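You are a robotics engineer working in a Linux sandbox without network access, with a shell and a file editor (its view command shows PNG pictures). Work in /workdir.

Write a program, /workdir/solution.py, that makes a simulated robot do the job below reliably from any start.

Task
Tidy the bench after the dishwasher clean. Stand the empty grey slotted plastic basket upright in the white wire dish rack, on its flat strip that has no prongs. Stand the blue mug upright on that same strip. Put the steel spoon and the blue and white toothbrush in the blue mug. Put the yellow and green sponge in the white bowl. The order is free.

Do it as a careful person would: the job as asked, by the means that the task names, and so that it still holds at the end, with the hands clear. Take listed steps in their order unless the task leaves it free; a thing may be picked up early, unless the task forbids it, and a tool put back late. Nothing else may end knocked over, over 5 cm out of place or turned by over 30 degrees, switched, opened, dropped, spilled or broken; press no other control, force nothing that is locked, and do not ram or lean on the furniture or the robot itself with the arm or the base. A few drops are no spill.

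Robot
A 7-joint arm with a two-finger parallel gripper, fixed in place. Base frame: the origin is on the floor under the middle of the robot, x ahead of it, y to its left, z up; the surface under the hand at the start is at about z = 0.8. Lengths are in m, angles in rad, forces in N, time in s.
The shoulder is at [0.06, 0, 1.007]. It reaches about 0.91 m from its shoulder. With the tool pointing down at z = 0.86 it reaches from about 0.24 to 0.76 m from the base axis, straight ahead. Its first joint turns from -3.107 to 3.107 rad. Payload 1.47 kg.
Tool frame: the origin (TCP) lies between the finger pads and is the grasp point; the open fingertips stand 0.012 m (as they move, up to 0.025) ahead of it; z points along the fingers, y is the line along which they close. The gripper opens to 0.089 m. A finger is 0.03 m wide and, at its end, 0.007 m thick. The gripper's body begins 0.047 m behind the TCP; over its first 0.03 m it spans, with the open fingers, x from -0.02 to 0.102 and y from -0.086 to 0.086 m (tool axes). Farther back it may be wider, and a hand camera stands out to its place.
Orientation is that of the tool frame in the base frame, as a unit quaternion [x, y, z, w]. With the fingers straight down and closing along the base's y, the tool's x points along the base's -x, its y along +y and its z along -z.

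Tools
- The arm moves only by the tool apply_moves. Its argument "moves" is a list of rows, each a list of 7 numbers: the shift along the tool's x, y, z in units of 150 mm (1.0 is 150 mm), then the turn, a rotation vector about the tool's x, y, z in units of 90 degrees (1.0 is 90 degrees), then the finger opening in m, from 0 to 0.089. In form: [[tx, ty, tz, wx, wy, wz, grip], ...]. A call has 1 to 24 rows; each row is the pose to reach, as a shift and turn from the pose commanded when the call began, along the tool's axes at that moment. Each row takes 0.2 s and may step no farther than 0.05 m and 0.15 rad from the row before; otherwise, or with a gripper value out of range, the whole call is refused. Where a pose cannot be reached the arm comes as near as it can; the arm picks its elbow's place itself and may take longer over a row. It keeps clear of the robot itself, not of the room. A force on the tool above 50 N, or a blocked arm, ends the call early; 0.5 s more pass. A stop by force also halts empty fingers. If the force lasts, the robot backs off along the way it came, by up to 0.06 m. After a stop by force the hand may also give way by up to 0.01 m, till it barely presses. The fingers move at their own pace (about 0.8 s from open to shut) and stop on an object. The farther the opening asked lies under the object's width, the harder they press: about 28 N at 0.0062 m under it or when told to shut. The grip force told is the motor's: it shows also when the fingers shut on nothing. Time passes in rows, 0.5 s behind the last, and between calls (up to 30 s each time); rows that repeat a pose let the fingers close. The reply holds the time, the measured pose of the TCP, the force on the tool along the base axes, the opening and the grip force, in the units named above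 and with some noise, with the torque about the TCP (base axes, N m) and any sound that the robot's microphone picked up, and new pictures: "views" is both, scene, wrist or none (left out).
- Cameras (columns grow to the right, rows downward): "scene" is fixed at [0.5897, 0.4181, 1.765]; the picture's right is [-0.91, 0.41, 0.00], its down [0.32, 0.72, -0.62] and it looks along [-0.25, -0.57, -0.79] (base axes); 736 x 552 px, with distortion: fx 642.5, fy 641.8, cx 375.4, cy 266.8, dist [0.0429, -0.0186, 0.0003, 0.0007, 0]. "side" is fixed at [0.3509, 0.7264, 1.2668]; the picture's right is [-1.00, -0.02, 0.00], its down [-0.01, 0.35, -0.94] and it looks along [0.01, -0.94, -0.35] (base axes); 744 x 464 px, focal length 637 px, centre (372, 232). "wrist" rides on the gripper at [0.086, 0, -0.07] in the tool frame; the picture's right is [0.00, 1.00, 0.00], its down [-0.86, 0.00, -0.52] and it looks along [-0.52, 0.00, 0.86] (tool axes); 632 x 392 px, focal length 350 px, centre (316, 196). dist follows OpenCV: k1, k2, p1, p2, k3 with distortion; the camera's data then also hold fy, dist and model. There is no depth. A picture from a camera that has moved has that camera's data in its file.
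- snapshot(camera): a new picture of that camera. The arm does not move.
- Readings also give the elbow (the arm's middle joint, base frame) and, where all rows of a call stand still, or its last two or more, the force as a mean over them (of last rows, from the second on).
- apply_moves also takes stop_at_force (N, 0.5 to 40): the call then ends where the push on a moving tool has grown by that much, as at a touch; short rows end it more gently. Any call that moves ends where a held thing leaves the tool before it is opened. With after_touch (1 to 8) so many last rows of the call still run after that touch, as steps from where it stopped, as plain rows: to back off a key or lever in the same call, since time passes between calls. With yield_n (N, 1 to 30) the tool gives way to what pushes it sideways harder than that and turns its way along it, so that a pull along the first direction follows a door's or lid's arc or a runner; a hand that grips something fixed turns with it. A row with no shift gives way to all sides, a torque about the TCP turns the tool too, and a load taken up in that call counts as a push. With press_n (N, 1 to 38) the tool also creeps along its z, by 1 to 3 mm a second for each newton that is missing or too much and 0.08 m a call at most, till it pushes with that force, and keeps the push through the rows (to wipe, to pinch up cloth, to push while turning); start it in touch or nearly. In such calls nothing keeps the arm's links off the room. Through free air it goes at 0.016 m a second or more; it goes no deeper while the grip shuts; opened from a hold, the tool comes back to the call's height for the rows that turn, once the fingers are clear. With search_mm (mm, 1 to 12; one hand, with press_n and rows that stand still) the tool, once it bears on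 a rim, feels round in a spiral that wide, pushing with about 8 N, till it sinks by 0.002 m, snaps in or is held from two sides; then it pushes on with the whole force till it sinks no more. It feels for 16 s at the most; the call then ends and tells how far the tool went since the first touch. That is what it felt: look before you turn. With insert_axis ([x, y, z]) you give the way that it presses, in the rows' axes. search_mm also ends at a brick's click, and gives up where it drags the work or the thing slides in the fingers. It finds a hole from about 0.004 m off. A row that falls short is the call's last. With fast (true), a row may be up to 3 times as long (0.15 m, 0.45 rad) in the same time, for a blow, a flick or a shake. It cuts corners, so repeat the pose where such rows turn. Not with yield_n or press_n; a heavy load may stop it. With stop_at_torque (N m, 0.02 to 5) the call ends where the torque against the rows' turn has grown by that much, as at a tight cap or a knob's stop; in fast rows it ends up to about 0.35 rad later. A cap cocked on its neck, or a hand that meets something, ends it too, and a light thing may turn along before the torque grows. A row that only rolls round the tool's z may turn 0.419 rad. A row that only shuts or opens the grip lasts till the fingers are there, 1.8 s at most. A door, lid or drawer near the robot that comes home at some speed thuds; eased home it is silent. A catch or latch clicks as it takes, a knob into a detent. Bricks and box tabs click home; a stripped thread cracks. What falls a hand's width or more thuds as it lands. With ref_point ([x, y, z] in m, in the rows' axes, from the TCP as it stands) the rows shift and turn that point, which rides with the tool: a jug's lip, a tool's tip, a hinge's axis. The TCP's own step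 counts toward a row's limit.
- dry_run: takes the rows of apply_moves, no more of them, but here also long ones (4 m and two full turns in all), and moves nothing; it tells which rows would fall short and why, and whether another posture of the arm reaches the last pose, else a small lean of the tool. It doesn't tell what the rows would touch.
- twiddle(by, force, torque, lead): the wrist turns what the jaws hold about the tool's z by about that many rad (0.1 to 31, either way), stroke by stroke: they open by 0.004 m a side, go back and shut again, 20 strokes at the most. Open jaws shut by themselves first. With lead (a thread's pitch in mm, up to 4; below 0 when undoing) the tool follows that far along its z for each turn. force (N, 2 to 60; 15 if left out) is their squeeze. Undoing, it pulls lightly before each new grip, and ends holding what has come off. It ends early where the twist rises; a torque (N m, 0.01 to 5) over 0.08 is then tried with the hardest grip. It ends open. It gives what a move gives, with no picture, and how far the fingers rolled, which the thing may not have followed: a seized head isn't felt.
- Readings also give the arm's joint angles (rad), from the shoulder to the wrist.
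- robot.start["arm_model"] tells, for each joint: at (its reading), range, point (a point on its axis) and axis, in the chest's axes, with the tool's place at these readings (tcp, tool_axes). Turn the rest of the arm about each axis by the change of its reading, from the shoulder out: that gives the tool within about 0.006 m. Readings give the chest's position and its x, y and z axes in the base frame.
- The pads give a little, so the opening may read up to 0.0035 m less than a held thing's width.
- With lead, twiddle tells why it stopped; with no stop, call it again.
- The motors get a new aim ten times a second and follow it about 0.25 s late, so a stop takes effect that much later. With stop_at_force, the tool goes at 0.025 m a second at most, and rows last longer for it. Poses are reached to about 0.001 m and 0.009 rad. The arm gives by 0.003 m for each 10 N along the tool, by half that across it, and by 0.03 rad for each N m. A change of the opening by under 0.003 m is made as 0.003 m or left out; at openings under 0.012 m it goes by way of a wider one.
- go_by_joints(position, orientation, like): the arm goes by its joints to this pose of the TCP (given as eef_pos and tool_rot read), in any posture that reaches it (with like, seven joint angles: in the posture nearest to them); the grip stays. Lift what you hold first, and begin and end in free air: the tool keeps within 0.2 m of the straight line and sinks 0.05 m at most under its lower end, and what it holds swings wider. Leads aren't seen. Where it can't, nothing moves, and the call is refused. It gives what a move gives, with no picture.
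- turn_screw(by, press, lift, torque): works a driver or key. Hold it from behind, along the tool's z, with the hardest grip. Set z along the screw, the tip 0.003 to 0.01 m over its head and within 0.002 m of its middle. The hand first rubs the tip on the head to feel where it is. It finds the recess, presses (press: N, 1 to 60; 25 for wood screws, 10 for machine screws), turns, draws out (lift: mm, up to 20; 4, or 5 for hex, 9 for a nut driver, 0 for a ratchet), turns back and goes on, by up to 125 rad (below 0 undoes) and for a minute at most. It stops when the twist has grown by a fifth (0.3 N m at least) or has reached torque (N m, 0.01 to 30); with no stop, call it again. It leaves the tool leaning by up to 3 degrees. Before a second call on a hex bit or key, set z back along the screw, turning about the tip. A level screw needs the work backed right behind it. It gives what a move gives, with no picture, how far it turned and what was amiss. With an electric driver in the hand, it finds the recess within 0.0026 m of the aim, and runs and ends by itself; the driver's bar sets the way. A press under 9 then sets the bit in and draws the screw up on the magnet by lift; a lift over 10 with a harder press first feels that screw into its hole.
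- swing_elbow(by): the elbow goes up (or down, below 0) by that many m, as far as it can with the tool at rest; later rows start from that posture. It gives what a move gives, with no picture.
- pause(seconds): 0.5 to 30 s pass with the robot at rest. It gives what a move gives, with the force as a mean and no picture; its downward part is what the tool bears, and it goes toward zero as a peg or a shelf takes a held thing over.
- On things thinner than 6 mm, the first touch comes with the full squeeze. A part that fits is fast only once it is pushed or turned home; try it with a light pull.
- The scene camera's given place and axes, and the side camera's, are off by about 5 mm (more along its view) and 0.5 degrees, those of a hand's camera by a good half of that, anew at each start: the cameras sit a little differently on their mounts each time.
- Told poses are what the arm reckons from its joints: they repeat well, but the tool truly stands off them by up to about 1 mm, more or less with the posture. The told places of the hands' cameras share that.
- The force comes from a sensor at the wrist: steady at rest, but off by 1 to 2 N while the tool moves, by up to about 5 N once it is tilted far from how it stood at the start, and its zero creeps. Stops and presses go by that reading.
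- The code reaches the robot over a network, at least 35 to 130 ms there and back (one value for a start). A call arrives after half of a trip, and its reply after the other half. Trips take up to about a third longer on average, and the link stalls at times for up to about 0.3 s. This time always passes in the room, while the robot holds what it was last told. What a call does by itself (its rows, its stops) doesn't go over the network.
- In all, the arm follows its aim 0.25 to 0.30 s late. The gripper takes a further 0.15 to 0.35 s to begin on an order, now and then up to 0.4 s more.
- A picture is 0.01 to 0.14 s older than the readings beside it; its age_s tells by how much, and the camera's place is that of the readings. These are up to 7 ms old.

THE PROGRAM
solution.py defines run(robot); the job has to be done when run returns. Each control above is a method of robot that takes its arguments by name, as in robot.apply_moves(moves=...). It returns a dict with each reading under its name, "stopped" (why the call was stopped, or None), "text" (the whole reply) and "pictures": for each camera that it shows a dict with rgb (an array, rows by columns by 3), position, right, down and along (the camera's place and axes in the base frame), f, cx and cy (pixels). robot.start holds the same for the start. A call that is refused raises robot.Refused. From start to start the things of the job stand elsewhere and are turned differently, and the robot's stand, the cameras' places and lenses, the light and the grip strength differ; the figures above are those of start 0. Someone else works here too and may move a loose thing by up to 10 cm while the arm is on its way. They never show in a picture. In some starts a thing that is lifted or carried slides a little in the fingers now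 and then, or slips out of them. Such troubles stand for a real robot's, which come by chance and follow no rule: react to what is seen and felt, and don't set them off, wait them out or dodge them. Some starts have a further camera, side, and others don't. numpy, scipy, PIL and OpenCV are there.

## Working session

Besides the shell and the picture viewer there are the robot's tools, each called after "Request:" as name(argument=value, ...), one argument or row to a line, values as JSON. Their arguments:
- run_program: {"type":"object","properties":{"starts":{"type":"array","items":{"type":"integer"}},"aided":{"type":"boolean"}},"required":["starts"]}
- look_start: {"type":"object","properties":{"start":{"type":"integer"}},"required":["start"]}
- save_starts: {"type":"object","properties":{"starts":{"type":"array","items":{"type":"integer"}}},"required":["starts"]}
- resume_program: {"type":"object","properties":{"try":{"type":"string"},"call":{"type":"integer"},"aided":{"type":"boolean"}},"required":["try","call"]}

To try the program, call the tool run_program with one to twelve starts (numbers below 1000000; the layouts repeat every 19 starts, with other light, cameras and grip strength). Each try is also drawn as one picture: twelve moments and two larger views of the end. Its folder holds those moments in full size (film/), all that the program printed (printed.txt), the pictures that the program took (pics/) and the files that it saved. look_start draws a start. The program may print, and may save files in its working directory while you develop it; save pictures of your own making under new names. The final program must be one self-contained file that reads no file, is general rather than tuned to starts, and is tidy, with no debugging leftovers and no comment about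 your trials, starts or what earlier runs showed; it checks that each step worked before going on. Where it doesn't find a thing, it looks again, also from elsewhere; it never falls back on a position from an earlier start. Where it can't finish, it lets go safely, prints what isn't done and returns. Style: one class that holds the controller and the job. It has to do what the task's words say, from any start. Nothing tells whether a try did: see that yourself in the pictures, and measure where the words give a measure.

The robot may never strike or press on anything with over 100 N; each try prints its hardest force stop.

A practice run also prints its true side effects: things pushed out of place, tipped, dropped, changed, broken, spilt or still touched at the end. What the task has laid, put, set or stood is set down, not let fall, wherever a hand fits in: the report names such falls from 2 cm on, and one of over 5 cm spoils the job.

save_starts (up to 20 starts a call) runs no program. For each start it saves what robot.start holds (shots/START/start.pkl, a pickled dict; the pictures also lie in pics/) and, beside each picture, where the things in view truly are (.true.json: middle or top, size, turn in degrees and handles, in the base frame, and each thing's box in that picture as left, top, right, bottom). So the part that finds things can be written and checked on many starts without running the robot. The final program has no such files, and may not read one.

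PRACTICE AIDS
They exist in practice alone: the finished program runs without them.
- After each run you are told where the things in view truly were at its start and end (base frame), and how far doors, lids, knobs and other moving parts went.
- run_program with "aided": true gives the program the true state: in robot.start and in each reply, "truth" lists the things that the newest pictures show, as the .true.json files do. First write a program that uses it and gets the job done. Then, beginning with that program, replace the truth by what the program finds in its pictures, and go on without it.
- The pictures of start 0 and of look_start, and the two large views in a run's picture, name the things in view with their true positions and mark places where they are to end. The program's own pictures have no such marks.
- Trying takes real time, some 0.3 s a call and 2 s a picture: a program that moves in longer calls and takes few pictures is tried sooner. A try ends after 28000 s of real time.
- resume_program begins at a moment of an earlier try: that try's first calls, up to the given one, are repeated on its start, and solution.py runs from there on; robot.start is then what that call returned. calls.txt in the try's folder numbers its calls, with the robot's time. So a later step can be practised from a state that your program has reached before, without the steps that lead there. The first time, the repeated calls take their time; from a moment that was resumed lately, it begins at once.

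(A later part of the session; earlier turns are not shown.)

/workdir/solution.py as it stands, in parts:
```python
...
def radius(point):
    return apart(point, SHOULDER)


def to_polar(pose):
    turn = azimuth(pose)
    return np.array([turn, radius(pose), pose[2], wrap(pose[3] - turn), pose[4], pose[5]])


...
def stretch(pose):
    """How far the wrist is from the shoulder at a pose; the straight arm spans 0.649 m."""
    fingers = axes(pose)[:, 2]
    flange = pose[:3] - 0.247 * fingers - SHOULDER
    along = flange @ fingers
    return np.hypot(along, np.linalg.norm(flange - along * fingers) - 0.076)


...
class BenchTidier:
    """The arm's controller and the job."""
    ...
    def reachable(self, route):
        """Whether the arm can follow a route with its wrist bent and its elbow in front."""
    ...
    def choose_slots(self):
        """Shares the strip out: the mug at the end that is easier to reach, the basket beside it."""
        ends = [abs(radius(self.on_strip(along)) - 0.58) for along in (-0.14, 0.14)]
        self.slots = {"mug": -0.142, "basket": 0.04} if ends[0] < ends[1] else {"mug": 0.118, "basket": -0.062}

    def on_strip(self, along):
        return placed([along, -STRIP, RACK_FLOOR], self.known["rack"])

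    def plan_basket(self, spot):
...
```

```bash
cd /workdir && sed -n 331,630p src/c_job.py; cat src/z_aided.py; cat tmp/rep.sh
```

```text
            self.withdraw(0.06, 0.04)

    # ---- The job

    def choose_slots(self):
        """Shares the strip out: the mug at the end that is easier to reach, the basket beside it."""
        ends = [abs(radius(self.on_strip(along)) - 0.58) for along in (-0.14, 0.14)]
        self.slots = {"mug": -0.142, "basket": 0.04} if ends[0] < ends[1] else {"mug": 0.118, "basket": -0.062}

    def on_strip(self, along):
        return placed([along, -STRIP, RACK_FLOOR], self.known["rack"])

    def plan_basket(self, spot):
        along = self.slots["basket"]
        handle = [0, 0, BASKET_HANDLE - 0.003]
        others = self.obstacles("basket")
        high = BENCH + RACK_RIM + BASKET_HANDLE + 0.035
        plans = []
        for pitch, grasp_turn, set_turn in itertools.product(np.radians([0, 15, 25, 35, 45]), (0, np.pi), (0, np.pi)):
            grasp = np.r_[spot[:3] + handle, spot[3] + grasp_turn, pitch, 0]
            down = np.r_[self.on_strip(along) + handle, self.known["rack"][3] + set_turn, pitch, 0]
            over = at_height(np.r_[self.on_strip(-0.6 * along), down[3:]], high)
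            route = [eased(shifted(grasp, [0, 0, 0.12])), grasp, shifted(grasp, [0, 0, 0.03]),
                     eased(at_height(grasp, high)), eased(over), shifted(down, [0, 0, 0.04]), down]
            cost = pitch + 0.3 * abs(to_polar(grasp)[3] - to_polar(down)[3]) + 20 * max(stretch(down) - 0.61, 0)
            plans.append((cost + crowding(grasp, 0.06, others), route))
        return self.best(plans)

    def stand_basket(self):
        grasp, *carry, down = self.approach("basket", self.plan_basket, 0.06)
        self.grip("basket", 0, (0.004, 0.02))
        self.move(*carry)
        self.set_down(down, 0.05)
        self.delivered.add("basket")
        self.known["basket"] = np.r_[self.on_strip(self.slots["basket"]), down[3]]
        self.withdraw(0.03, 0.07)

    def plan_mug(self, spot):
        rack, along = self.known["rack"], self.slots["mug"]
        others = self.obstacles("mug")
        inward = 0 if along < 0 else np.pi
        high = BENCH + RACK_RIM + MUG_HEIGHT + 0.03
        plans = []
        for pitch, pinch, side, handle in itertools.product(
                np.radians([0, 12, 24]), np.radians(np.arange(45, 316, 15)), (1, -1), np.radians([-30, 0, 20, 40])):
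            goal = np.r_[self.on_strip(along), rack[3] + inward - np.sign(along) * handle]
            rim = (MUG_RADIUS - 0.004) * heading(pinch) + [0, 0, MUG_HEIGHT - 0.018]
            grasp, down = (np.r_[placed(rim, s), s[3] + pinch + side * np.pi / 2, pitch, 0] for s in (spot, goal))
            route = [eased(shifted(grasp, [0, 0, 0.12])), grasp, shifted(grasp, [0, 0, 0.03]),
                     eased(at_height(grasp, high)), eased(at_height(down, high)), shifted(down, [0, 0, 0.05]), down]
            twists = to_polar(grasp)[3], to_polar(down)[3]
            cost = (pitch + 0.2 * abs(twists[0] - twists[1]) + 0.1 * abs(twists[0]) + 0.5 * abs(handle - np.radians(30))
                    + 0.3 * abs(np.sin(pinch)) + 20 * max(stretch(down) - 0.61, 0))
            plans.append((cost + crowding(grasp, 0.04, others) + crowding(down, 0.03, others), route))
        return self.best(plans)

    def stand_mug(self):
        grasp, *carry, inside, down = self.approach("mug", self.plan_mug, 0.04)
        self.grip("mug", 0, (0.002, 0.016))
        self.move(*carry)
        if self.feel(inside):
            raise RuntimeError("the mug met something above the rack's floor")
        self.set_down(down, 0.03)
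        self.delivered.add("mug")
        self.known["mug"] = np.r_[self.on_strip(self.slots["mug"]), self.known["mug"][3] + down[3] - grasp[3]]
        self.withdraw(0.07, 0.0)

    def utensil_picks(self, spot, ways):
        """Plans for pinching a lying utensil in any of the (along, turn, pitch, roll) ways."""
        others = self.obstacles(*UTENSILS)
        for along, turn, pitch, roll in ways:
            polar = to_polar(np.r_[placed([along, 0, 0], spot), spot[3] + turn, pitch, roll])
            polar[3] = np.clip(polar[3], 0.01 - MAX_TWIST, MAX_TWIST - 0.01)
            grasp = shifted(backed(from_polar(polar), TIP - 0.006), [0, 0, 0.006 + 0.02 * abs(roll) + 0.015 * pitch])
            if min(clearance(backed(grasp, by), 0.032, others) for by in (0, 0.04)) > 0.003:
                cost = 8 * abs(roll) + 2 * pitch + 5 * abs(along - 0.025) + crowding(grasp, 0.032, others, 0.015)
                yield cost, [eased(backed(grasp, 0.12)), grasp, eased(backed(grasp, 0.02))]

    def upright_pick(self, name, spot):
        """The pick after which a utensil can be stood in the mug, or None if it is hemmed in."""
        ways = itertools.product([HALF_UTENSIL - UTENSILS[name]], [np.pi], [0], np.radians([0, -4, 4]))
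        return next(self.feasible(self.utensil_picks(spot, ways)), None)

    def clutter(self, point):
        """A cost for a place that is not in the middle of bare bench."""
        zone = np.vstack([ring(r, 0, 16) for r in (0.05, 0.1, 0.15)]) + [*point[:2], BENCH]
        nearest = np.linalg.norm(self.obstacles(*UTENSILS)[:, :2] - point[:2], axis=1).min()
        return 4 * sample([self.overview], zone[None])[0, :, COOL].mean() + 15 * max(0.2 - nearest, 0)

    def plan_shift(self, name, spot):
        """A way to pinch a hemmed-in utensil anywhere along it and lay it on free bench."""
        ways = itertools.product((0, -0.03, 0.025, -0.07), (0, np.pi), np.radians([0, 20, 40]),
                                 np.radians(np.arange(-36, 37, 12)))
        others = self.obstacles(*UTENSILS)
        for hover, grasp, _ in itertools.islice(self.feasible(self.utensil_picks(spot, ways)), 4):
            plans = []
            for distance, yaw in itertools.product((0.07, 0.12, 0.17), np.radians(np.arange(0, 360, 30))):
                way = distance * heading(yaw)
                shaft = placed(OUTLINES[name], spot)
                gap = min(min(cdist(shaft + k * way, others).min(), clearance(shifted(grasp, k * way), 0.02, others))
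                          for k in (0.25, 0.5, 0.75, 1))
                route = [hover, grasp, shifted(grasp, [0, 0, 0.008]), shifted(grasp, way + [0, 0, 0.008])]
                plans.append((self.clutter(spot[:3] + way) + 4 * distance + 300 * max(0.02 - gap, 0), route))
            for route in self.feasible(plans):
                if self.upright_pick(name, spot + np.r_[route[3][:3] - route[2][:3], 0]) is not None:
                    return route
        raise RuntimeError(f"the {name} lies where the fingers cannot get at it")

    def utensil_insertions(self, name, pick):
        """Plans for lowering an upright utensil into the mug and leaning it on the rim."""
        mug = self.known["mug"]
        others = self.obstacles(*UTENSILS)
        for twist, pitch in itertools.product(np.radians(np.arange(-100, 101, 10)), np.radians([72, 66])):
            yaw = azimuth(mug) + twist
            route = [holding_at(mug[:3] - back * heading(yaw) + [0, 0, z], UTENSILS[name], yaw, tilt)
                     for back, z, tilt in ((0.003, MUG_HEIGHT + 0.04, UPRIGHT), (0.003, MUG_HEIGHT - 0.02, UPRIGHT),
                                           (0.02, MUG_FLOOR, pitch))]
            cost = abs(abs(twist) - np.radians(50)) + 0.2 * abs(twist - to_polar(pick[-1])[3]) - pitch
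            yield cost + crowding(route[-1], 0.035, others, 0.02), route

    def gap(self, name, route):
        """How near the hand and the utensil in it come to anything along a route."""
        others = self.obstacles(*UTENSILS)
        shaft = line((-UTENSILS[name], 0, TIP), (2 * HALF_UTENSIL - UTENSILS[name], 0, TIP), step=0.02)
        path = [pose for start, goal in zip(route, route[1:]) for pose in between(start, goal, 0.04, 0.4)]
        swept = np.vstack([shaft @ axes(pose).T + pose[:3] for pose in path])
        return min(cdist(swept, others).min(), *(clearance(pose, 0.01, others) for pose in path))

    def utensil_raisings(self, name, pick, over):
        """Plans for raising a utensil upright low over bare bench, since a level one may drop."""
        lifted = pick[-1]
        for swing, distance in itertools.product(np.radians(np.arange(-40, 41, 10)), (0.44, 0.5, 0.56)):
            upright = from_polar([azimuth(lifted) + swing, distance, BENCH + UTENSILS[name] + 0.07,
                                  to_polar(over)[3], UPRIGHT, 0])
            risk = self.clutter(upright[:3] + 0.04 * heading(upright[3])) + 2 * apart(lifted, upright)
            for turned, tilted, rise in ((0.5, 0.5, 0), (0.75, 0.3, 0), (1, 0, 0), (0.1, 0, 0.1)):
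                a, b = to_polar(lifted), to_polar(upright)
                share = [0.6, 0.6, 0.2 + 0.6 * tilted, turned, tilted, 1]
                middle = shifted(from_polar(a + (b - a) * share), [0, 0, rise])
                gap = self.gap(name, [lifted, middle, upright])
                yield risk + 0.6 - tilted + 5 * rise + 200 * max(0.02 - gap, 0), [*pick, middle, upright]

    def utensil_crossings(self, name, upright, over):
        """Plans for taking an upright utensil to just over the mug, no higher than it has to go."""
        a, b = to_polar(upright), to_polar(over)
        for rise, share in itertools.product((0, 0.08), (0, 0.3, 0.6)):
            route = [upright, at_height(from_polar(a + (b - a) * share), over[2] + rise),
                     shifted(over, [0, 0, rise]), over]
            yield 10 * rise - share + 200 * max(0.03 - self.gap(name, route), 0), route

    def plan_utensil(self, name, spot):
        pick = self.upright_pick(name, spot)
        if pick is None:
            raise RuntimeError(f"the {name} is hemmed in")
        for over, *inside in itertools.islice(self.feasible(self.utensil_insertions(name, pick)), 4):
            for *raising, upright in itertools.islice(self.feasible(self.utensil_raisings(name, pick, over)), 6):
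                for crossing in self.feasible(self.utensil_crossings(name, upright, over)):
                    return raising + crossing + inside
        raise RuntimeError(f"no way to take the {name} to the mug")

    def touch_bench(self, grasp):
        """Feels for the bench with the fingertips, so that they reach as low as they can."""
        self.feel(shifted(grasp, [0, 0, -0.008]), step=0.0015, force=3)

    def pinch_utensil(self, name, plan):
        """Takes a utensil off the bench by its plan; returns the rest of the route."""
        grasp, *rest = self.approach(name, lambda spot: plan(name, spot), 0.032, short=0.006)
        self.touch_bench(grasp)
        if abs(grasp[5]) > 0.1:
            self.fingers(0.018)
            self.touch_bench(grasp)
        self.grip(name, 0, (0.001, 0.017))
        return rest

    def shift_utensil(self, name):
        lifted, moved = self.pinch_utensil(name, self.plan_shift)
        pose = self.here()
        way = moved[:3] - lifted[:3]
        self.move(shifted(pose, [0, 0, 0.008]))
        self.feel(shifted(pose, way + [0, 0, 0.008]))
        self.set_down(at_height(self.here(), pose[2]), 0.032, beyond=0.002)
        self.known[name] = self.known[name] + np.r_[self.here()[:2] - pose[:2], 0, 0]
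        self.withdraw(0.02, 0.07)

    def put_utensil(self, name):
        if self.upright_pick(name, self.find(name)) is None:
            self.shift_utensil(name)
            self.find(name)
        *carry, over, inside, down = self.pinch_utensil(name, self.plan_utensil)
        self.move(*carry)
        # A spoon that has rolled onto its edge hangs with its bowl ahead of the fingers.
        sag = 0.015 if self.state["gripper_width"] < 0.006 else 0.0
        over, inside, down = (backed(pose, sag) for pose in (over, inside, down))
        self.move(over)
        if self.feel(inside, force=4):
            raise RuntimeError(f"the {name} met the mug's rim")
        if not self.feel(down, force=4):
            self.feel(shifted(down, [0, 0, -0.015]), step=0.002, force=4)
        self.release(0.035)
        self.leans[name] = down[3]
        del self.known[name]
        self.withdraw(0.02, 0.07)
        self.move(np.r_[self.here()[:2], CLEAR, down[3], np.radians(30), 0])

    def plan_sponge(self, spot):
        bowl = self.known["bowl"]
        others = self.obstacles("sponge")
        plans = []
        for turn, pitch, twist in itertools.product((0, np.pi), np.radians([0, 15, 30]), np.radians([0, -20, 20])):
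            grasp = eased(np.r_[spot[:3] + [0, 0, 0.03], spot[3] + turn, pitch, 0])
            down = eased(np.r_[bowl[:3] - 0.008 * heading(azimuth(bowl)) + [0, 0, BOWL_FLOOR + 0.03],
                               azimuth(bowl) + twist, grasp[4], 0])
            route = [eased(shifted(grasp, [0, 0, 0.12])), grasp, eased(at_height(grasp, 0.96)),
                     eased(at_height(down, 0.96)), down]
            cost = pitch + abs(twist) + 1.5 * abs(down[4] - grasp[4]) + abs(grasp[5]) + 0.1 * abs(to_polar(grasp)[3])
            plans.append((cost + crowding(grasp, WIDE, others) + self.overhang(grasp), route))
        return self.best(plans)

    def put_sponge(self):
        grasp, *carry, down = self.approach("sponge", self.plan_sponge, WIDE)
        self.grip("sponge", 0.042, (0.035, 0.07))
        self.move(*carry, step=0.02)
        self.check_unmoved("bowl")
        self.set_down(down, 0.072, beyond=0.005)
        self.delivered.add("sponge")
        self.known["sponge"] = self.known["bowl"] + [0, 0, BOWL_FLOOR, 0]
        self.withdraw(0.04, 0.06)

    def stands_on_strip(self, name):
        self.find_rack()
        if self.slots is None:
            self.choose_slots()
        spot = self.find(name)
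        along, across, _ = relative(spot, self.known["rack"])
        aligned = name == "mug" or abs(turn_between(name, spot, self.known["rack"])) < 0.25
        return name in self.delivered and aligned and abs(across + STRIP) < 0.025 and abs(along - self.slots[name]) < 0.035

    def stands_in_mug(self, name):
        """Seen from above, a utensil breaks up the mug's even floor; the toothbrush shows blue."""
        mug = self.find("mug")
        floor = np.vstack([ring(r, MUG_HEIGHT - 0.01) for r in np.arange(0.003, 0.022, 0.003)])
        mouth = np.vstack([floor, ring(0.025, MUG_HEIGHT), ring(0.029, MUG_HEIGHT)])
        light = sample([self.view], placed(floor, mug)[None])[0, :, LIGHT]
        blue = sample([self.view], placed(mouth, mug)[None])[0, :, BLUE]
        if name not in self.leans:
            return False
        return blue.mean() > 0.04 if name == "toothbrush" else np.ptp(np.percentile(light, [10, 90])) > 0.58

    def lies_in_bowl(self, name):
        bowl = self.find("bowl")
        return apart(self.find(name), bowl) < 0.04 and name in self.delivered

    def ensure(self, check, step):
        """Does a step until its check holds; returns what stood in the way, or None."""
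        trouble = None
        for attempt in range(ATTEMPTS + 1):
            try:
                if check():
                    return None
                trouble = trouble or "it did not end up there"
                if attempt < ATTEMPTS:
                    step()
            except LookupError as error:
                return str(error)
            except (RuntimeError, self.robot.Refused) as error:
                trouble = str(error)
                self.recover()
        return trouble

    def tidy(self):
        self.survey()
        pose = from_polar([azimuth(self.here()), 0.45, 1.2, 0, np.radians(31), 0])
        self.by_joints(pose, self.posture(pose))
        jobs = {
            "the basket on the rack's strip": (lambda: self.stands_on_strip("basket"), self.stand_basket),
            "the mug on the rack's strip": (lambda: self.stands_on_strip("mug"), self.stand_mug),
            "the sponge in the bowl": (lambda: self.lies_in_bowl("sponge"), self.put_sponge),
            "the spoon in the mug": (lambda: self.stands_in_mug("spoon"), lambda: self.put_utensil("spoon")),
            "the toothbrush in the mug": (lambda: self.stands_in_mug("toothbrush"), lambda: self.put_utensil("toothbrush")),
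        }
        for _ in range(2):
            self.failed = []
            troubles = {job: self.ensure(*parts) for job, parts in jobs.items()}
        with contextlib.suppress(RuntimeError, self.robot.Refused):
            self.travel(from_polar([0, 0.42, 1.2, 0, 0.3, 0]))
        for job, trouble in troubles.items():
            if trouble:
                print(f"Not done: {job} ({trouble}).")


def run(robot):
    BenchTidier(robot).tidy()

import pickle
NAMES = {'cutlery basket': 'basket', 'drainer': 'rack', 'used mug': 'mug', 'spoon': 'spoon', 'toothbrush': 'toothbrush', 'sponge': 'sponge', 'used cereal bowl': 'bowl'}
def true_spots(things):
    out = {}
    for t in things:
        n = NAMES.get(t['name'])
        if not n: continue
        if n == 'sponge':
            c = np.array(t['corners']); e = max((c[1] - c[0])[:2], (c[2] - c[1])[:2], key=np.linalg.norm)
            out[n] = np.r_[t['centre'][:2], t['centre'][2] - .016, np.arctan2(e[1], e[0]) % np.pi]; continue
        y = np.radians(t['yaw'])
        if n == 'rack': out[n] = np.r_[(np.array(t['top']) + STRIP * heading(y + np.pi / 2))[:2], .8, y]; continue
        p = np.r_[t['centre'][:2], max(t['foot_top_z'][0], .8)]
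        if n == 'mug': p -= .019 * heading(y)
        if n == 'basket': y += np.pi / 2
        if n == 'toothbrush': y += np.pi; p[2] = .8
        out[n] = np.r_[p, y]
    return out
class Aided(BenchTidier):
    """Logs only; the truth is never used to act."""
    def note(self, *a):
        print(f'[{len(self.robot.log)} t={self.state["time"]:.0f}]', *a)
    def recover(self):
        self.note('TROUBLE', sys.exc_info()[1], '|', self.state.get('stopped'), self.here().round(3)); self.robot.snapshot(camera='scene')
        super().recover()
    def matches(self, name, view, centre, span):
        found = super().matches(name, view, centre, span)
        last = self.robot.log[-1][2] if self.robot.log else self.robot.start
        t = true_spots(last.get('truth') or []).get(name)
        e = '' if t is None else f'err {apart(t, found[0][1])*1000:.0f}mm {np.degrees(turn_between(name, t, found[0][1])):.0f}deg'
        self.note('match', name, span, f'{found[0][0]:.2f}', found[0][1].round(3), e, f'z={self.here()[2]:.2f}')
        return found
    def grip(self, *a):
        try: super().grip(*a)
        finally: self.note('grip', a[0], self.state['gripper_width'], self.state['grip_force'])
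    def feel(self, goal, **k):
        t = super().feel(goal, **k)
        self.note('feel', self.holding, t, (self.here() - goal)[:3].round(4), self.state['wrist_force'], self.state['gripper_width'])
        return t
    def release(self, o):
        if self.holding: self.note('release', self.holding, self.here().round(3))
        super().release(o)
class Logged:
    def __init__(self, robot):
        self.robot, self.start, self.Refused, self.log = robot, robot.start, robot.Refused, []
    def __getattr__(self, name):
        def call(**k):
            r = getattr(self.robot, name)(**k)
            self.log.append((name, k, {a: b for a, b in r.items() if a != 'text'}))
            return r
        return call
import sys
def run(robot):
    sys.stdout = open('debug.txt', 'w', buffering=1)
    np.set_printoptions(precision=3, suppress=True)
    robot = Logged(robot)
    try: Aided(robot).tidy()
    finally: pickle.dump((robot.start, robot.log), open('log.pkl', 'wb'))
python3 tmp/report.py "runs/$1_*"; python3 tmp/inhand.py "runs/$1_*" | cut -c1-200 | grep -v -E "^   (spoon|basket) \[[0-9]+\] \+[0-9]+s \[[^]]*\] w(3|10) ?$" | grep -v -E "^   sponge \[[0-9]+\] \+[0-9]+s \[[^]]* 4\.\] w4" | sed 's/runs.*start/#/' | tr -d '\n' | tr -s ' ' | sed 's/#/\n/g' | grep '[a-z]'
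```

```bash
cd /workdir && sh tmp/rep.sh 011 2>&1 | cut -c1-260 | head -80; ls runs | tail -15; cat tmp/plantest.py; cat tmp/trace.py; cat tmp/sheet.py
```

```text
011_start16 t=298  b(41,-1,t0) m(-140,1,t0) s(29,z0.907) t(13,z0.918) sp(5) F4
011_start37 t=382  b(40,-1,t0) m(-154,2,t0) s(27,z0.907) t(25,z0.915) sp(2) F4
      [15 t=36] the basket slipped from the fingers [ 0.41 -0.64  1.06 -1.59  0.49  0.04]
      [167 t=291] the toothbrush slipped from the fingers [ 0.39 -0.1   0.85 -0.17 -0.01  0.01]
011_start40 t=317  b(40,-0,t0) m(-143,0,t0) s(27,z0.907) t(12,z0.918) sp(4) F5
011_start47 t=308  b(45,-2,t0) m(-157,-1,t0) s(28,z0.907) t(24,z0.915) sp(1) F4
011_start49 t=294  b(42,-1,t0) m(-139,0,t0) s(28,z0.907) t(14,z0.918) sp(8) F4
011_start50 t=292  b(39,3,t0) m(-148,3,t0) s(28,z0.907) t(24,z0.915) sp(2) F3
011_start51 t=299  b(42,0,t0) m(-163,2,t0) s(27,z0.909) t(6,z0.919) sp(4) F4
011_start52 t=391  b(-281,112,t55) m(-140,2,t0) s(28,z0.907) t(25,z0.915) sp(5) F3
      [8 t=22] no way within the arm's reach [0.6  0.19 1.1  0.33 0.54 0.01]
      [18 t=36] no way within the arm's reach [0.58 0.19 1.1  0.34 0.54 0.01]
      [28 t=50] no way within the arm's reach [0.59 0.18 1.1  0.34 0.54 0.01]
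      [38 t=66] no way within the arm's reach [0.59 0.18 1.1  0.34 0.54 0.  ]
      [48 t=81] no way within the arm's reach [0.59 0.18 1.1  0.34 0.54 0.  ]
      [174 t=301] no way within the arm's reach [ 0.61  0.16  1.1   0.28  0.55 -0.01]
      [184 t=315] no way within the arm's reach [ 0.63  0.13  1.1   0.23  0.54 -0.  ]
      [194 t=328] no way within the arm's reach [0.63 0.13 1.1  0.22 0.55 0.01]
      [204 t=341] no way within the arm's reach [0.64 0.13 1.1  0.22 0.54 0.  ]
      [214 t=354] no way within the arm's reach [0.64 0.13 1.1  0.21 0.54 0.01]
      Not done: the basket on the rack's strip (no way within the arm's reach).
011_start53 t=586  b(-61,3,t0) m(122,3,t0) s(27,z0.907) t(12,z0.921) sp(2) F4
      [124 t=225] the spoon slipped from the fingers [0.55 0.01 1.09 0.9  1.4  0.  ]
      [200 t=372] the toothbrush slipped from the fingers [0.36 0.3  0.88 1.48 0.09 0.01]
      [224 t=414] the toothbrush slipped from the fingers [0.54 0.09 1.06 0.85 1.39 0.03]
011_start54 t=338  b(45,-3,t0) m(-144,-1,t0) s(28,z0.907) t(12,z0.919) sp(0) F3
      [128 t=246] the fingers missed the toothbrush [ 0.25 -0.12  0.82 -1.92  0.    0.  ]
011_start55 t=287  b(40,-1,t0) m(-148,-0,t0) s(27,z0.908) t(9,z0.920) sp(2) F4
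011_start56 t=460  b(42,1,t0) m(-145,-0,t0) s(29,z0.916) t(7,z0.919) sp(4) F4
      [101 t=188] the spoon slipped from the fingers [ 0.4  -0.25  0.89 -2.54  0.36  0.  ]
      [124 t=226] the spoon slipped from the fingers [ 0.44 -0.17  0.91 -2.14  0.53  0.01]
      [146 t=265] the spoon slipped from the fingers [ 0.52 -0.2   1.06 -1.1   1.4   0.  ]
      [170 t=307] the spoon slipped from the fingers [ 0.46 -0.15  0.83  1.38 -0.    0.  ]
16 basket [15] +6s [-6. 4. 4.] w10 [17] +9s [ 2. -5. 0.] w10
37 basket SLIP [15] +6s z=1.06 None toothbrush SLIP [167] +1s z=0.85 None
40 basket [15] +6s [-3. 4. 2.] w10 [17] +9s [-1. -3. 4.] w10 toothbrush [145] +17s [-1. 1. -4.] w10
50 basket [16] +6s [-5. 4. 2.] w10 [19] +10s [ 6. -5. 3.] w10 mug [42] +5s [-0. 0. 7.] w8
53 mug [57] +5s [-1. -2. 18.] w7 spoon SLIP [124] +7s z=1.10 thud toothbrush SLIP [200] +5s z=0.88 None toothbrush SLIP [224] +6s z=1.06 thud
54 toothbrush [151] +6s [-37. -1. 20.] w10 [152] +8s [ -2. -1. -18.] w10 [155] +15s [ 1. 1. -4.] w10
55 mug [44] +12s [0. 1. 5.] w7 
56 mug [44] +6s [ 0. -0. 5.] w7 spoon SLIP [101] +2s z=0.89 None spoon SLIP [124] +3s z=0.91 None spoon SLIP [146] +6s z=1.06 thud spoon SLIP [170] +6s z=0.83 None
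010_start46
010_start47
010_start48
011_start16
011_start37
011_start40
011_start47
011_start49
011_start50
011_start51
011_start52
011_start53
011_start54
011_start55
011_start56
import sys,glob,json,pickle,time
sys.path.insert(0,'/workdir')
from solution import *
np.set_printoptions(precision=2,suppress=True,linewidth=200)
class R: pass
for s in range(19):
    r=R(); r.start=pickle.load(open(f'shots/{s}/start.pkl','rb'))
    j=BenchTidier(r)
    j.known=true_spots([t for f in glob.glob(f'shots/{s}/pics/*.true.json') for t in json.load(open(f))['things']])
    j.view=j.overview; j.choose_slots(); out=[]; t0=time.time()
    def d(p): c=to_polar(p); return f'({np.degrees(c[0]):.0f} {c[1]:.2f} {c[2]:.2f} {np.degrees(c[3]):.0f} {np.degrees(c[4]):.0f} {np.degrees(c[5]):.0f})'
    for n,f,op in [('basket',j.plan_basket,.06),('mug',j.plan_mug,.04),('sponge',j.plan_sponge,.089),('spoon',lambda p:j.plan_utensil('spoon',p),.032),('toothbrush',lambda p:j.plan_utensil('toothbrush',p),.032)]:
        try:
            route=f(j.known[n])
            if n in UTENSILS: out.append(f"{n[:5]} {d(route[4])}{d(route[5])} gap {j.gap(n,route[4:8])*1000:.0f}>{np.degrees(to_polar(route[-1])[3]):.0f},{clearance(route[-1],.03,j.obstacles(n))*1000:.0f}")
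            elif n=='mug': out.append(f"mug {clearance(route[-1],.03,j.obstacles(n))*1000:.0f}")
            if n=='basket': j.known[n]=np.r_[j.on_strip(j.slots[n]),j.known['rack'][3]]
            elif n=='mug': j.known[n]=np.r_[j.on_strip(j.slots[n]),j.known[n][3]+route[-1][3]-route[1][3]]
            elif n=='sponge': j.known[n]=j.known['bowl']+[0,0,.025,0]
            else: j.known.pop(n); j.leans[n]=route[-1][3]
        except RuntimeError as e: out.append(n+' FAIL '+str(e))
    print(s,*out,f'{time.time()-t0:.1f}s')
import sys; sys.path.insert(0,'tmp')
from data import *
np.set_printoptions(precision=3,suppress=True,linewidth=200)
st,log=pickle.load(open(sys.argv[1]+'/log.pkl','rb')); name=sys.argv[2]; a,b=int(sys.argv[3]),int(sys.argv[4])
last=st
for i,(n,k,r) in enumerate(log):
    if 'eef_pos' in r: last=r
    if not a<=i+1<=b: continue
    t=[t for t in r.get('truth',[]) if ns['NAMES'].get(t['name'])==name]
    R=Rotation.from_quat(last['tool_rot']); p=ns['pose_from'](last['eef_pos'],R)
    s=''
    if t: t=t[0]; s=f"{np.array(t['centre'])} yaw {t.get('yaw')} tilt {t.get('tilt')} in tool {R.inv().apply(np.array(t['centre'])-last['eef_pos'])}"
    print(i+1,n[:5],len(k.get('moves',[])),f"t={last['time']:.1f}",p[:5],f"w={last['gripper_width']:.4f} f={last['grip_force']:.0f}",s,(r.get('stopped') or '')[:45],r.get('sound',''))
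import sys,pickle,cv2,numpy as np
st,log=pickle.load(open(sys.argv[1]+'/log.pkl','rb'))
a,b=(int(sys.argv[2]),int(sys.argv[3])) if len(sys.argv)>3 else (0,9999)
W=int(sys.argv[4]) if len(sys.argv)>4 else 380
ims=[]
for i,(n,k,r) in enumerate(log):
    for c,p in r.get('pictures',{}).items():
        if a<=i+1<=b:
            im=cv2.resize(p['rgb'][:,:,::-1],(W,W*62//100),interpolation=cv2.INTER_AREA); cv2.putText(im,str(i+1),(3,16),0,.55,(0,0,255),2); ims.append(im)
n=max(1,1600//W)
while len(ims)%n: ims.append(ims[0]*0)
cv2.imwrite('tmp/a.jpg',np.vstack([np.hstack(ims[i:i+n]) for i in range(0,len(ims),n)]),[1,88])
```

```bash
cd /workdir && grep -v feel runs/011_start52/debug.txt | cut -c1-170 | head -70; ls runs/011_start52
```

```text
[0 t=0] match rack 0.7 1.22 [ 0.868 -0.096  0.813  5.5  ] err 13mm 0deg z=1.18
[0 t=0] match bowl 0.7 0.74 [ 0.783  0.332  0.8   -0.037] err 20mm -0deg z=1.18
[0 t=0] match basket 0.7 0.75 [0.637 0.203 0.8   0.731] err 15mm 2deg z=1.18
[0 t=0] match mug 0.7 0.67 [0.455 0.279 0.8   5.181] err 18mm -140deg z=1.18
[0 t=0] match sponge 0.7 0.76 [0.667 0.482 0.8   1.19 ] err 30mm 3deg z=1.18
[0 t=0] match toothbrush 0.7 1.01 [0.458 0.134 0.8   3.946] err 20mm 1deg z=1.18
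[5 t=16] match rack 0.13 1.25 [ 0.858 -0.091  0.803  5.498] err 3mm -0deg z=1.10
[8 t=22] match basket 0.13 0.91 [0.622 0.199 0.8   0.709] err 3mm 1deg z=1.10
[8 t=22] TROUBLE no way within the arm's reach | None [0.6   0.19  1.1   0.334 0.539 0.006]
[15 t=30] match rack 0.13 1.27 [ 0.86  -0.091  0.799  5.498] err 4mm -0deg z=1.10
[18 t=36] match basket 0.13 0.90 [0.624 0.197 0.8   0.709] err 1mm 1deg z=1.10
[18 t=36] TROUBLE no way within the arm's reach | None [0.584 0.186 1.1   0.342 0.537 0.006]
[25 t=45] match rack 0.13 1.26 [ 0.86  -0.091  0.8    5.5  ] err 4mm 0deg z=1.10
[28 t=50] match basket 0.13 0.88 [0.624 0.196 0.8   0.709] err 1mm 1deg z=1.10
[28 t=50] TROUBLE no way within the arm's reach | None [0.586 0.184 1.1   0.338 0.537 0.007]
[35 t=60] match rack 0.13 1.25 [ 0.86  -0.091  0.8    5.5  ] err 4mm 0deg z=1.10
[38 t=66] match basket 0.13 0.90 [0.624 0.196 0.8   0.709] err 1mm 1deg z=1.10
[38 t=66] TROUBLE no way within the arm's reach | None [0.586 0.184 1.1   0.341 0.541 0.004]
[45 t=76] match rack 0.13 1.27 [ 0.86  -0.091  0.8    5.498] err 4mm -0deg z=1.10
[48 t=81] match basket 0.13 0.88 [0.624 0.197 0.8   0.709] err 1mm 1deg z=1.10
[48 t=81] TROUBLE no way within the arm's reach | None [0.586 0.183 1.1   0.335 0.543 0.003]
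[55 t=90] match rack 0.13 1.27 [ 0.86  -0.091  0.8    5.5  ] err 4mm 0deg z=1.10
[58 t=95] match basket 0.13 0.90 [0.624 0.196 0.8   0.709] err 1mm 1deg z=1.10
[61 t=98] match rack 0.13 1.26 [ 0.859 -0.091  0.801  5.5  ] err 4mm 0deg z=1.10
[64 t=105] match mug 0.13 1.09 [0.438 0.28  0.8   1.334] err 5mm -1deg z=1.10
[67 t=112] match mug 0.13 0.99 [0.434 0.276 0.8   1.39 ] err 4mm 3deg z=1.00
[69 t=115] match mug 0.13 0.81 [0.434 0.276 0.8   1.404] err 4mm 3deg z=0.93
[71 t=120] grip mug 0.008 27.5
[75 t=135] release mug [ 0.722 -0.077  0.902  0.702 -0.001  0.003]
[81 t=145] match rack 0.13 1.20 [ 0.859 -0.091  0.799  5.498] err 4mm -0deg z=1.10
[84 t=149] match mug 0.13 1.07 [ 0.705 -0.048  0.824  6.191] err 6mm -0deg z=1.10
[87 t=153] match bowl 0.13 0.99 [ 0.763  0.326  0.8   -0.026] err 1mm 0deg z=1.10
[90 t=156] match sponge 0.13 1.00 [0.644 0.471 0.8   1.171] err 6mm 2deg z=1.10
[93 t=160] match sponge 0.13 1.00 [0.64  0.468 0.8   1.121] err 4mm -1deg z=0.95
[95 t=163] match sponge 0.13 1.00 [0.642 0.466 0.8   1.148] err 1mm 0deg z=0.88
[97 t=168] grip sponge 0.044 8.3
[99 t=173] match bowl 0.13 0.57 [0.767 0.331 0.8   0.   ] err 7mm -0deg z=0.96
[101 t=179] release sponge [0.756 0.322 0.851 0.435 0.342 0.003]
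[107 t=188] match bowl 0.13 0.87 [ 0.762  0.328  0.8   -0.068] err 4mm 0deg z=1.10
[110 t=190] match sponge 0.13 1.00 [0.761 0.328 0.825 0.429] err 5mm 0deg z=1.10
[113 t=194] match mug 0.13 1.09 [ 0.704 -0.048  0.824  6.191] err 6mm -0deg z=1.10
[114 t=194] match spoon 0.7 0.60 [0.588 0.04  0.8   0.659] err 27mm 5deg z=1.10
[117 t=197] match spoon 0.13 0.78 [0.57  0.034 0.8   0.626] err 8mm 3deg z=1.10
[120 t=205] match spoon 0.13 0.79 [0.573 0.03  0.8   0.654] err 10mm 4deg z=0.94
[122 t=209] match spoon 0.13 0.76 [0.565 0.026 0.8   0.589] err 4mm 1deg z=0.88
[125 t=215] grip spoon 0.0108 28.7
[131 t=232] release spoon [ 0.706 -0.05   0.956 -0.768  1.259 -0.004]
[138 t=242] match mug 0.13 1.02 [ 0.705 -0.048  0.824  6.191] err 6mm -0deg z=1.10
[141 t=244] match mug 0.13 1.00 [ 0.704 -0.048  0.824  6.184] err 6mm -1deg z=1.10
[144 t=248] match toothbrush 0.13 1.04 [0.44  0.134 0.8   3.941] err 2mm 1deg z=1.10
[148 t=254] match toothbrush 0.13 1.04 [0.435 0.137 0.8   3.918] err 5mm -1deg z=0.95
[150 t=257] match toothbrush 0.13 1.01 [0.438 0.137 0.8   3.958] err 4mm 2deg z=0.88
[153 t=264] grip toothbrush 0.0096 28.3
[158 t=281] release toothbrush [ 0.705 -0.049  0.963 -0.595  1.263  0.005]
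[165 t=291] match mug 0.13 0.98 [ 0.705 -0.049  0.824  6.205] err 6mm 1deg z=1.10
[168 t=293] match rack 0.13 1.19 [ 0.859 -0.091  0.8    5.5  ] err 4mm 0deg z=1.10
[171 t=299] match basket 0.13 0.70 [0.653 0.168 0.8   0.623] err 48mm -0deg z=1.10
[174 t=301] match basket 0.13 0.72 [0.671 0.143 0.8   0.627] err 17mm -0deg z=1.10
[174 t=301] TROUBLE no way within the arm's reach | None [ 0.614  0.156  1.099  0.281  0.545 -0.008]
[181 t=311] match rack 0.13 1.18 [ 0.86  -0.091  0.8    5.498] err 4mm -0deg z=1.10
[184 t=315] match basket 0.13 0.74 [0.674 0.14  0.8   0.627] err 13mm -0deg z=1.10
[184 t=315] TROUBLE no way within the arm's reach | None [ 0.632  0.134  1.1    0.227  0.544 -0.001]
[191 t=324] match rack 0.13 1.18 [ 0.86  -0.091  0.8    5.5  ] err 4mm 0deg z=1.10
[194 t=328] match basket 0.13 0.74 [0.674 0.138 0.8   0.627] err 12mm -0deg z=1.10
[194 t=328] TROUBLE no way within the arm's reach | None [0.634 0.131 1.1   0.216 0.545 0.008]
[201 t=336] match rack 0.13 1.18 [ 0.86  -0.091  0.8    5.5  ] err 4mm 0deg z=1.10
[204 t=341] match basket 0.13 0.74 [0.674 0.138 0.8   0.627] err 12mm -0deg z=1.10
[204 t=341] TROUBLE no way within the arm's reach | None [0.636 0.13  1.1   0.22  0.54  0.002]
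[211 t=350] match rack 0.13 1.17 [ 0.86  -0.091  0.801  5.498] err 4mm -0deg z=1.10
[214 t=354] match basket 0.13 0.75 [0.674 0.138 0.8   0.627] err 12mm -0deg z=1.10
calls.txt
debug.txt
film
film.png
log.pkl
pics
printed.txt
solution.py
```

```bash
cd /workdir && cat > tmp/b52.py <<'E'
import sys,pickle
sys.path.insert(0,'/workdir')
from solution import *
np.set_printoptions(precision=2,suppress=True,linewidth=200)
class R: pass
r=R(); r.start=pickle.load(open('runs/011_start52/log.pkl','rb'))[0]
j=BenchTidier(r)
j.known={'rack':np.array([.86,-.091,.8,5.498]),'basket':np.array([.624,.196,.8,.709]),'bowl':np.array([.763,.326,.8,0]),'mug':np.array([.438,.28,.8,1.33])}
j.choose_slots(); print(j.slots, j.on_strip(j.slots['basket']), radius(j.on_strip(j.slots['basket'])))
def best(plans):
    for c,route in sorted(plans,key=lambda p:p[0]):
        print(f'{c:.2f}',np.degrees(route[1][4]).round(), np.array([stretch(p) for p in route])*1000//1, np.degrees([to_polar(p)[3] for p in route]).round(), j.reachable(route))
j.best=best
j.plan_basket(j.known['basket'])
E
python3 tmp/b52.py
```

```text
{'mug': -0.142, 'basket': 0.04} [ 0.83 -0.18  0.82] 0.7899247719151111
1.07 45.0 [435. 391. 399. 456. 540. 607. 598.] [ 21.  21.  21.  21. -50. -32. -32.] False
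1.22 35.0 [473. 422. 433. 495. 548. 637. 626.] [ 21.  21.  21.  21. -49. -32. -32.] False
1.45 45.0 [607. 731. 739. 629. 540. 607. 598.] [-165. -159. -159. -165.  -50.  -32.  -32.] False
1.60 35.0 [565. 698. 708. 588. 548. 637. 626.] [-162. -159. -159. -162.  -49.  -32.  -32.] False
1.70 25.0 [513. 459. 471. 536. 556. 671. 659.] [ 21.  21.  21.  21. -48. -32. -32.] False
2.08 25.0 [566. 662. 673. 589. 556. 671. 659.] [-160. -159. -159. -160.  -48.  -32.  -32.] False
2.24 15.0 [555. 499. 511. 578. 557. 708. 695.] [ 21.  21.  21.  21. -47. -32. -32.] False
2.63 15.0 [569. 624. 635. 592. 557. 708. 695.] [-159. -159. -159. -159.  -47.  -32.  -32.] False
3.12 0.0 [573. 562. 574. 596. 564. 765. 751.] [ 22.  21.  21.  22. -44. -32. -32.] False
3.50 0.0 [573. 562. 574. 596. 564. 765. 751.] [ 22.  21.  21.  22. 136. 148. 148.] False
3.50 0.0 [573. 562. 574. 596. 564. 765. 751.] [-158. -159. -159. -158.  -44.  -32.  -32.] False
4.44 0.0 [573. 562. 574. 596. 564. 765. 751.] [-158. -159. -159. -158.  136.  148.  148.] False
4.90 15.0 [555. 499. 511. 578. 614. 821. 808.] [ 21.  21.  21.  21. 144. 148. 148.] False
5.79 25.0 [513. 459. 471. 536. 652. 856. 844.] [ 21.  21.  21.  21. 148. 148. 148.] False
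5.84 15.0 [569. 624. 635. 592. 614. 821. 808.] [-159. -159. -159. -159.  144.  148.  148.] False
6.63 35.0 [473. 422. 433. 495. 691. 889. 877.] [ 21.  21.  21.  21. 152. 148. 148.] False
6.73 25.0 [566. 662. 673. 589. 652. 856. 844.] [-160. -159. -159. -160.  148.  148.  148.] False
7.40 45.0 [435. 391. 399. 456. 731. 917. 907.] [ 21.  21.  21.  21. 156. 148. 148.] False
7.57 35.0 [565. 698. 708. 588. 691. 889. 877.] [-162. -159. -159. -162.  152.  148.  148.] False
8.35 45.0 [607. 731. 739. 629. 731. 917. 907.] [-165. -159. -159. -165.  156.  148.  148.] False
```

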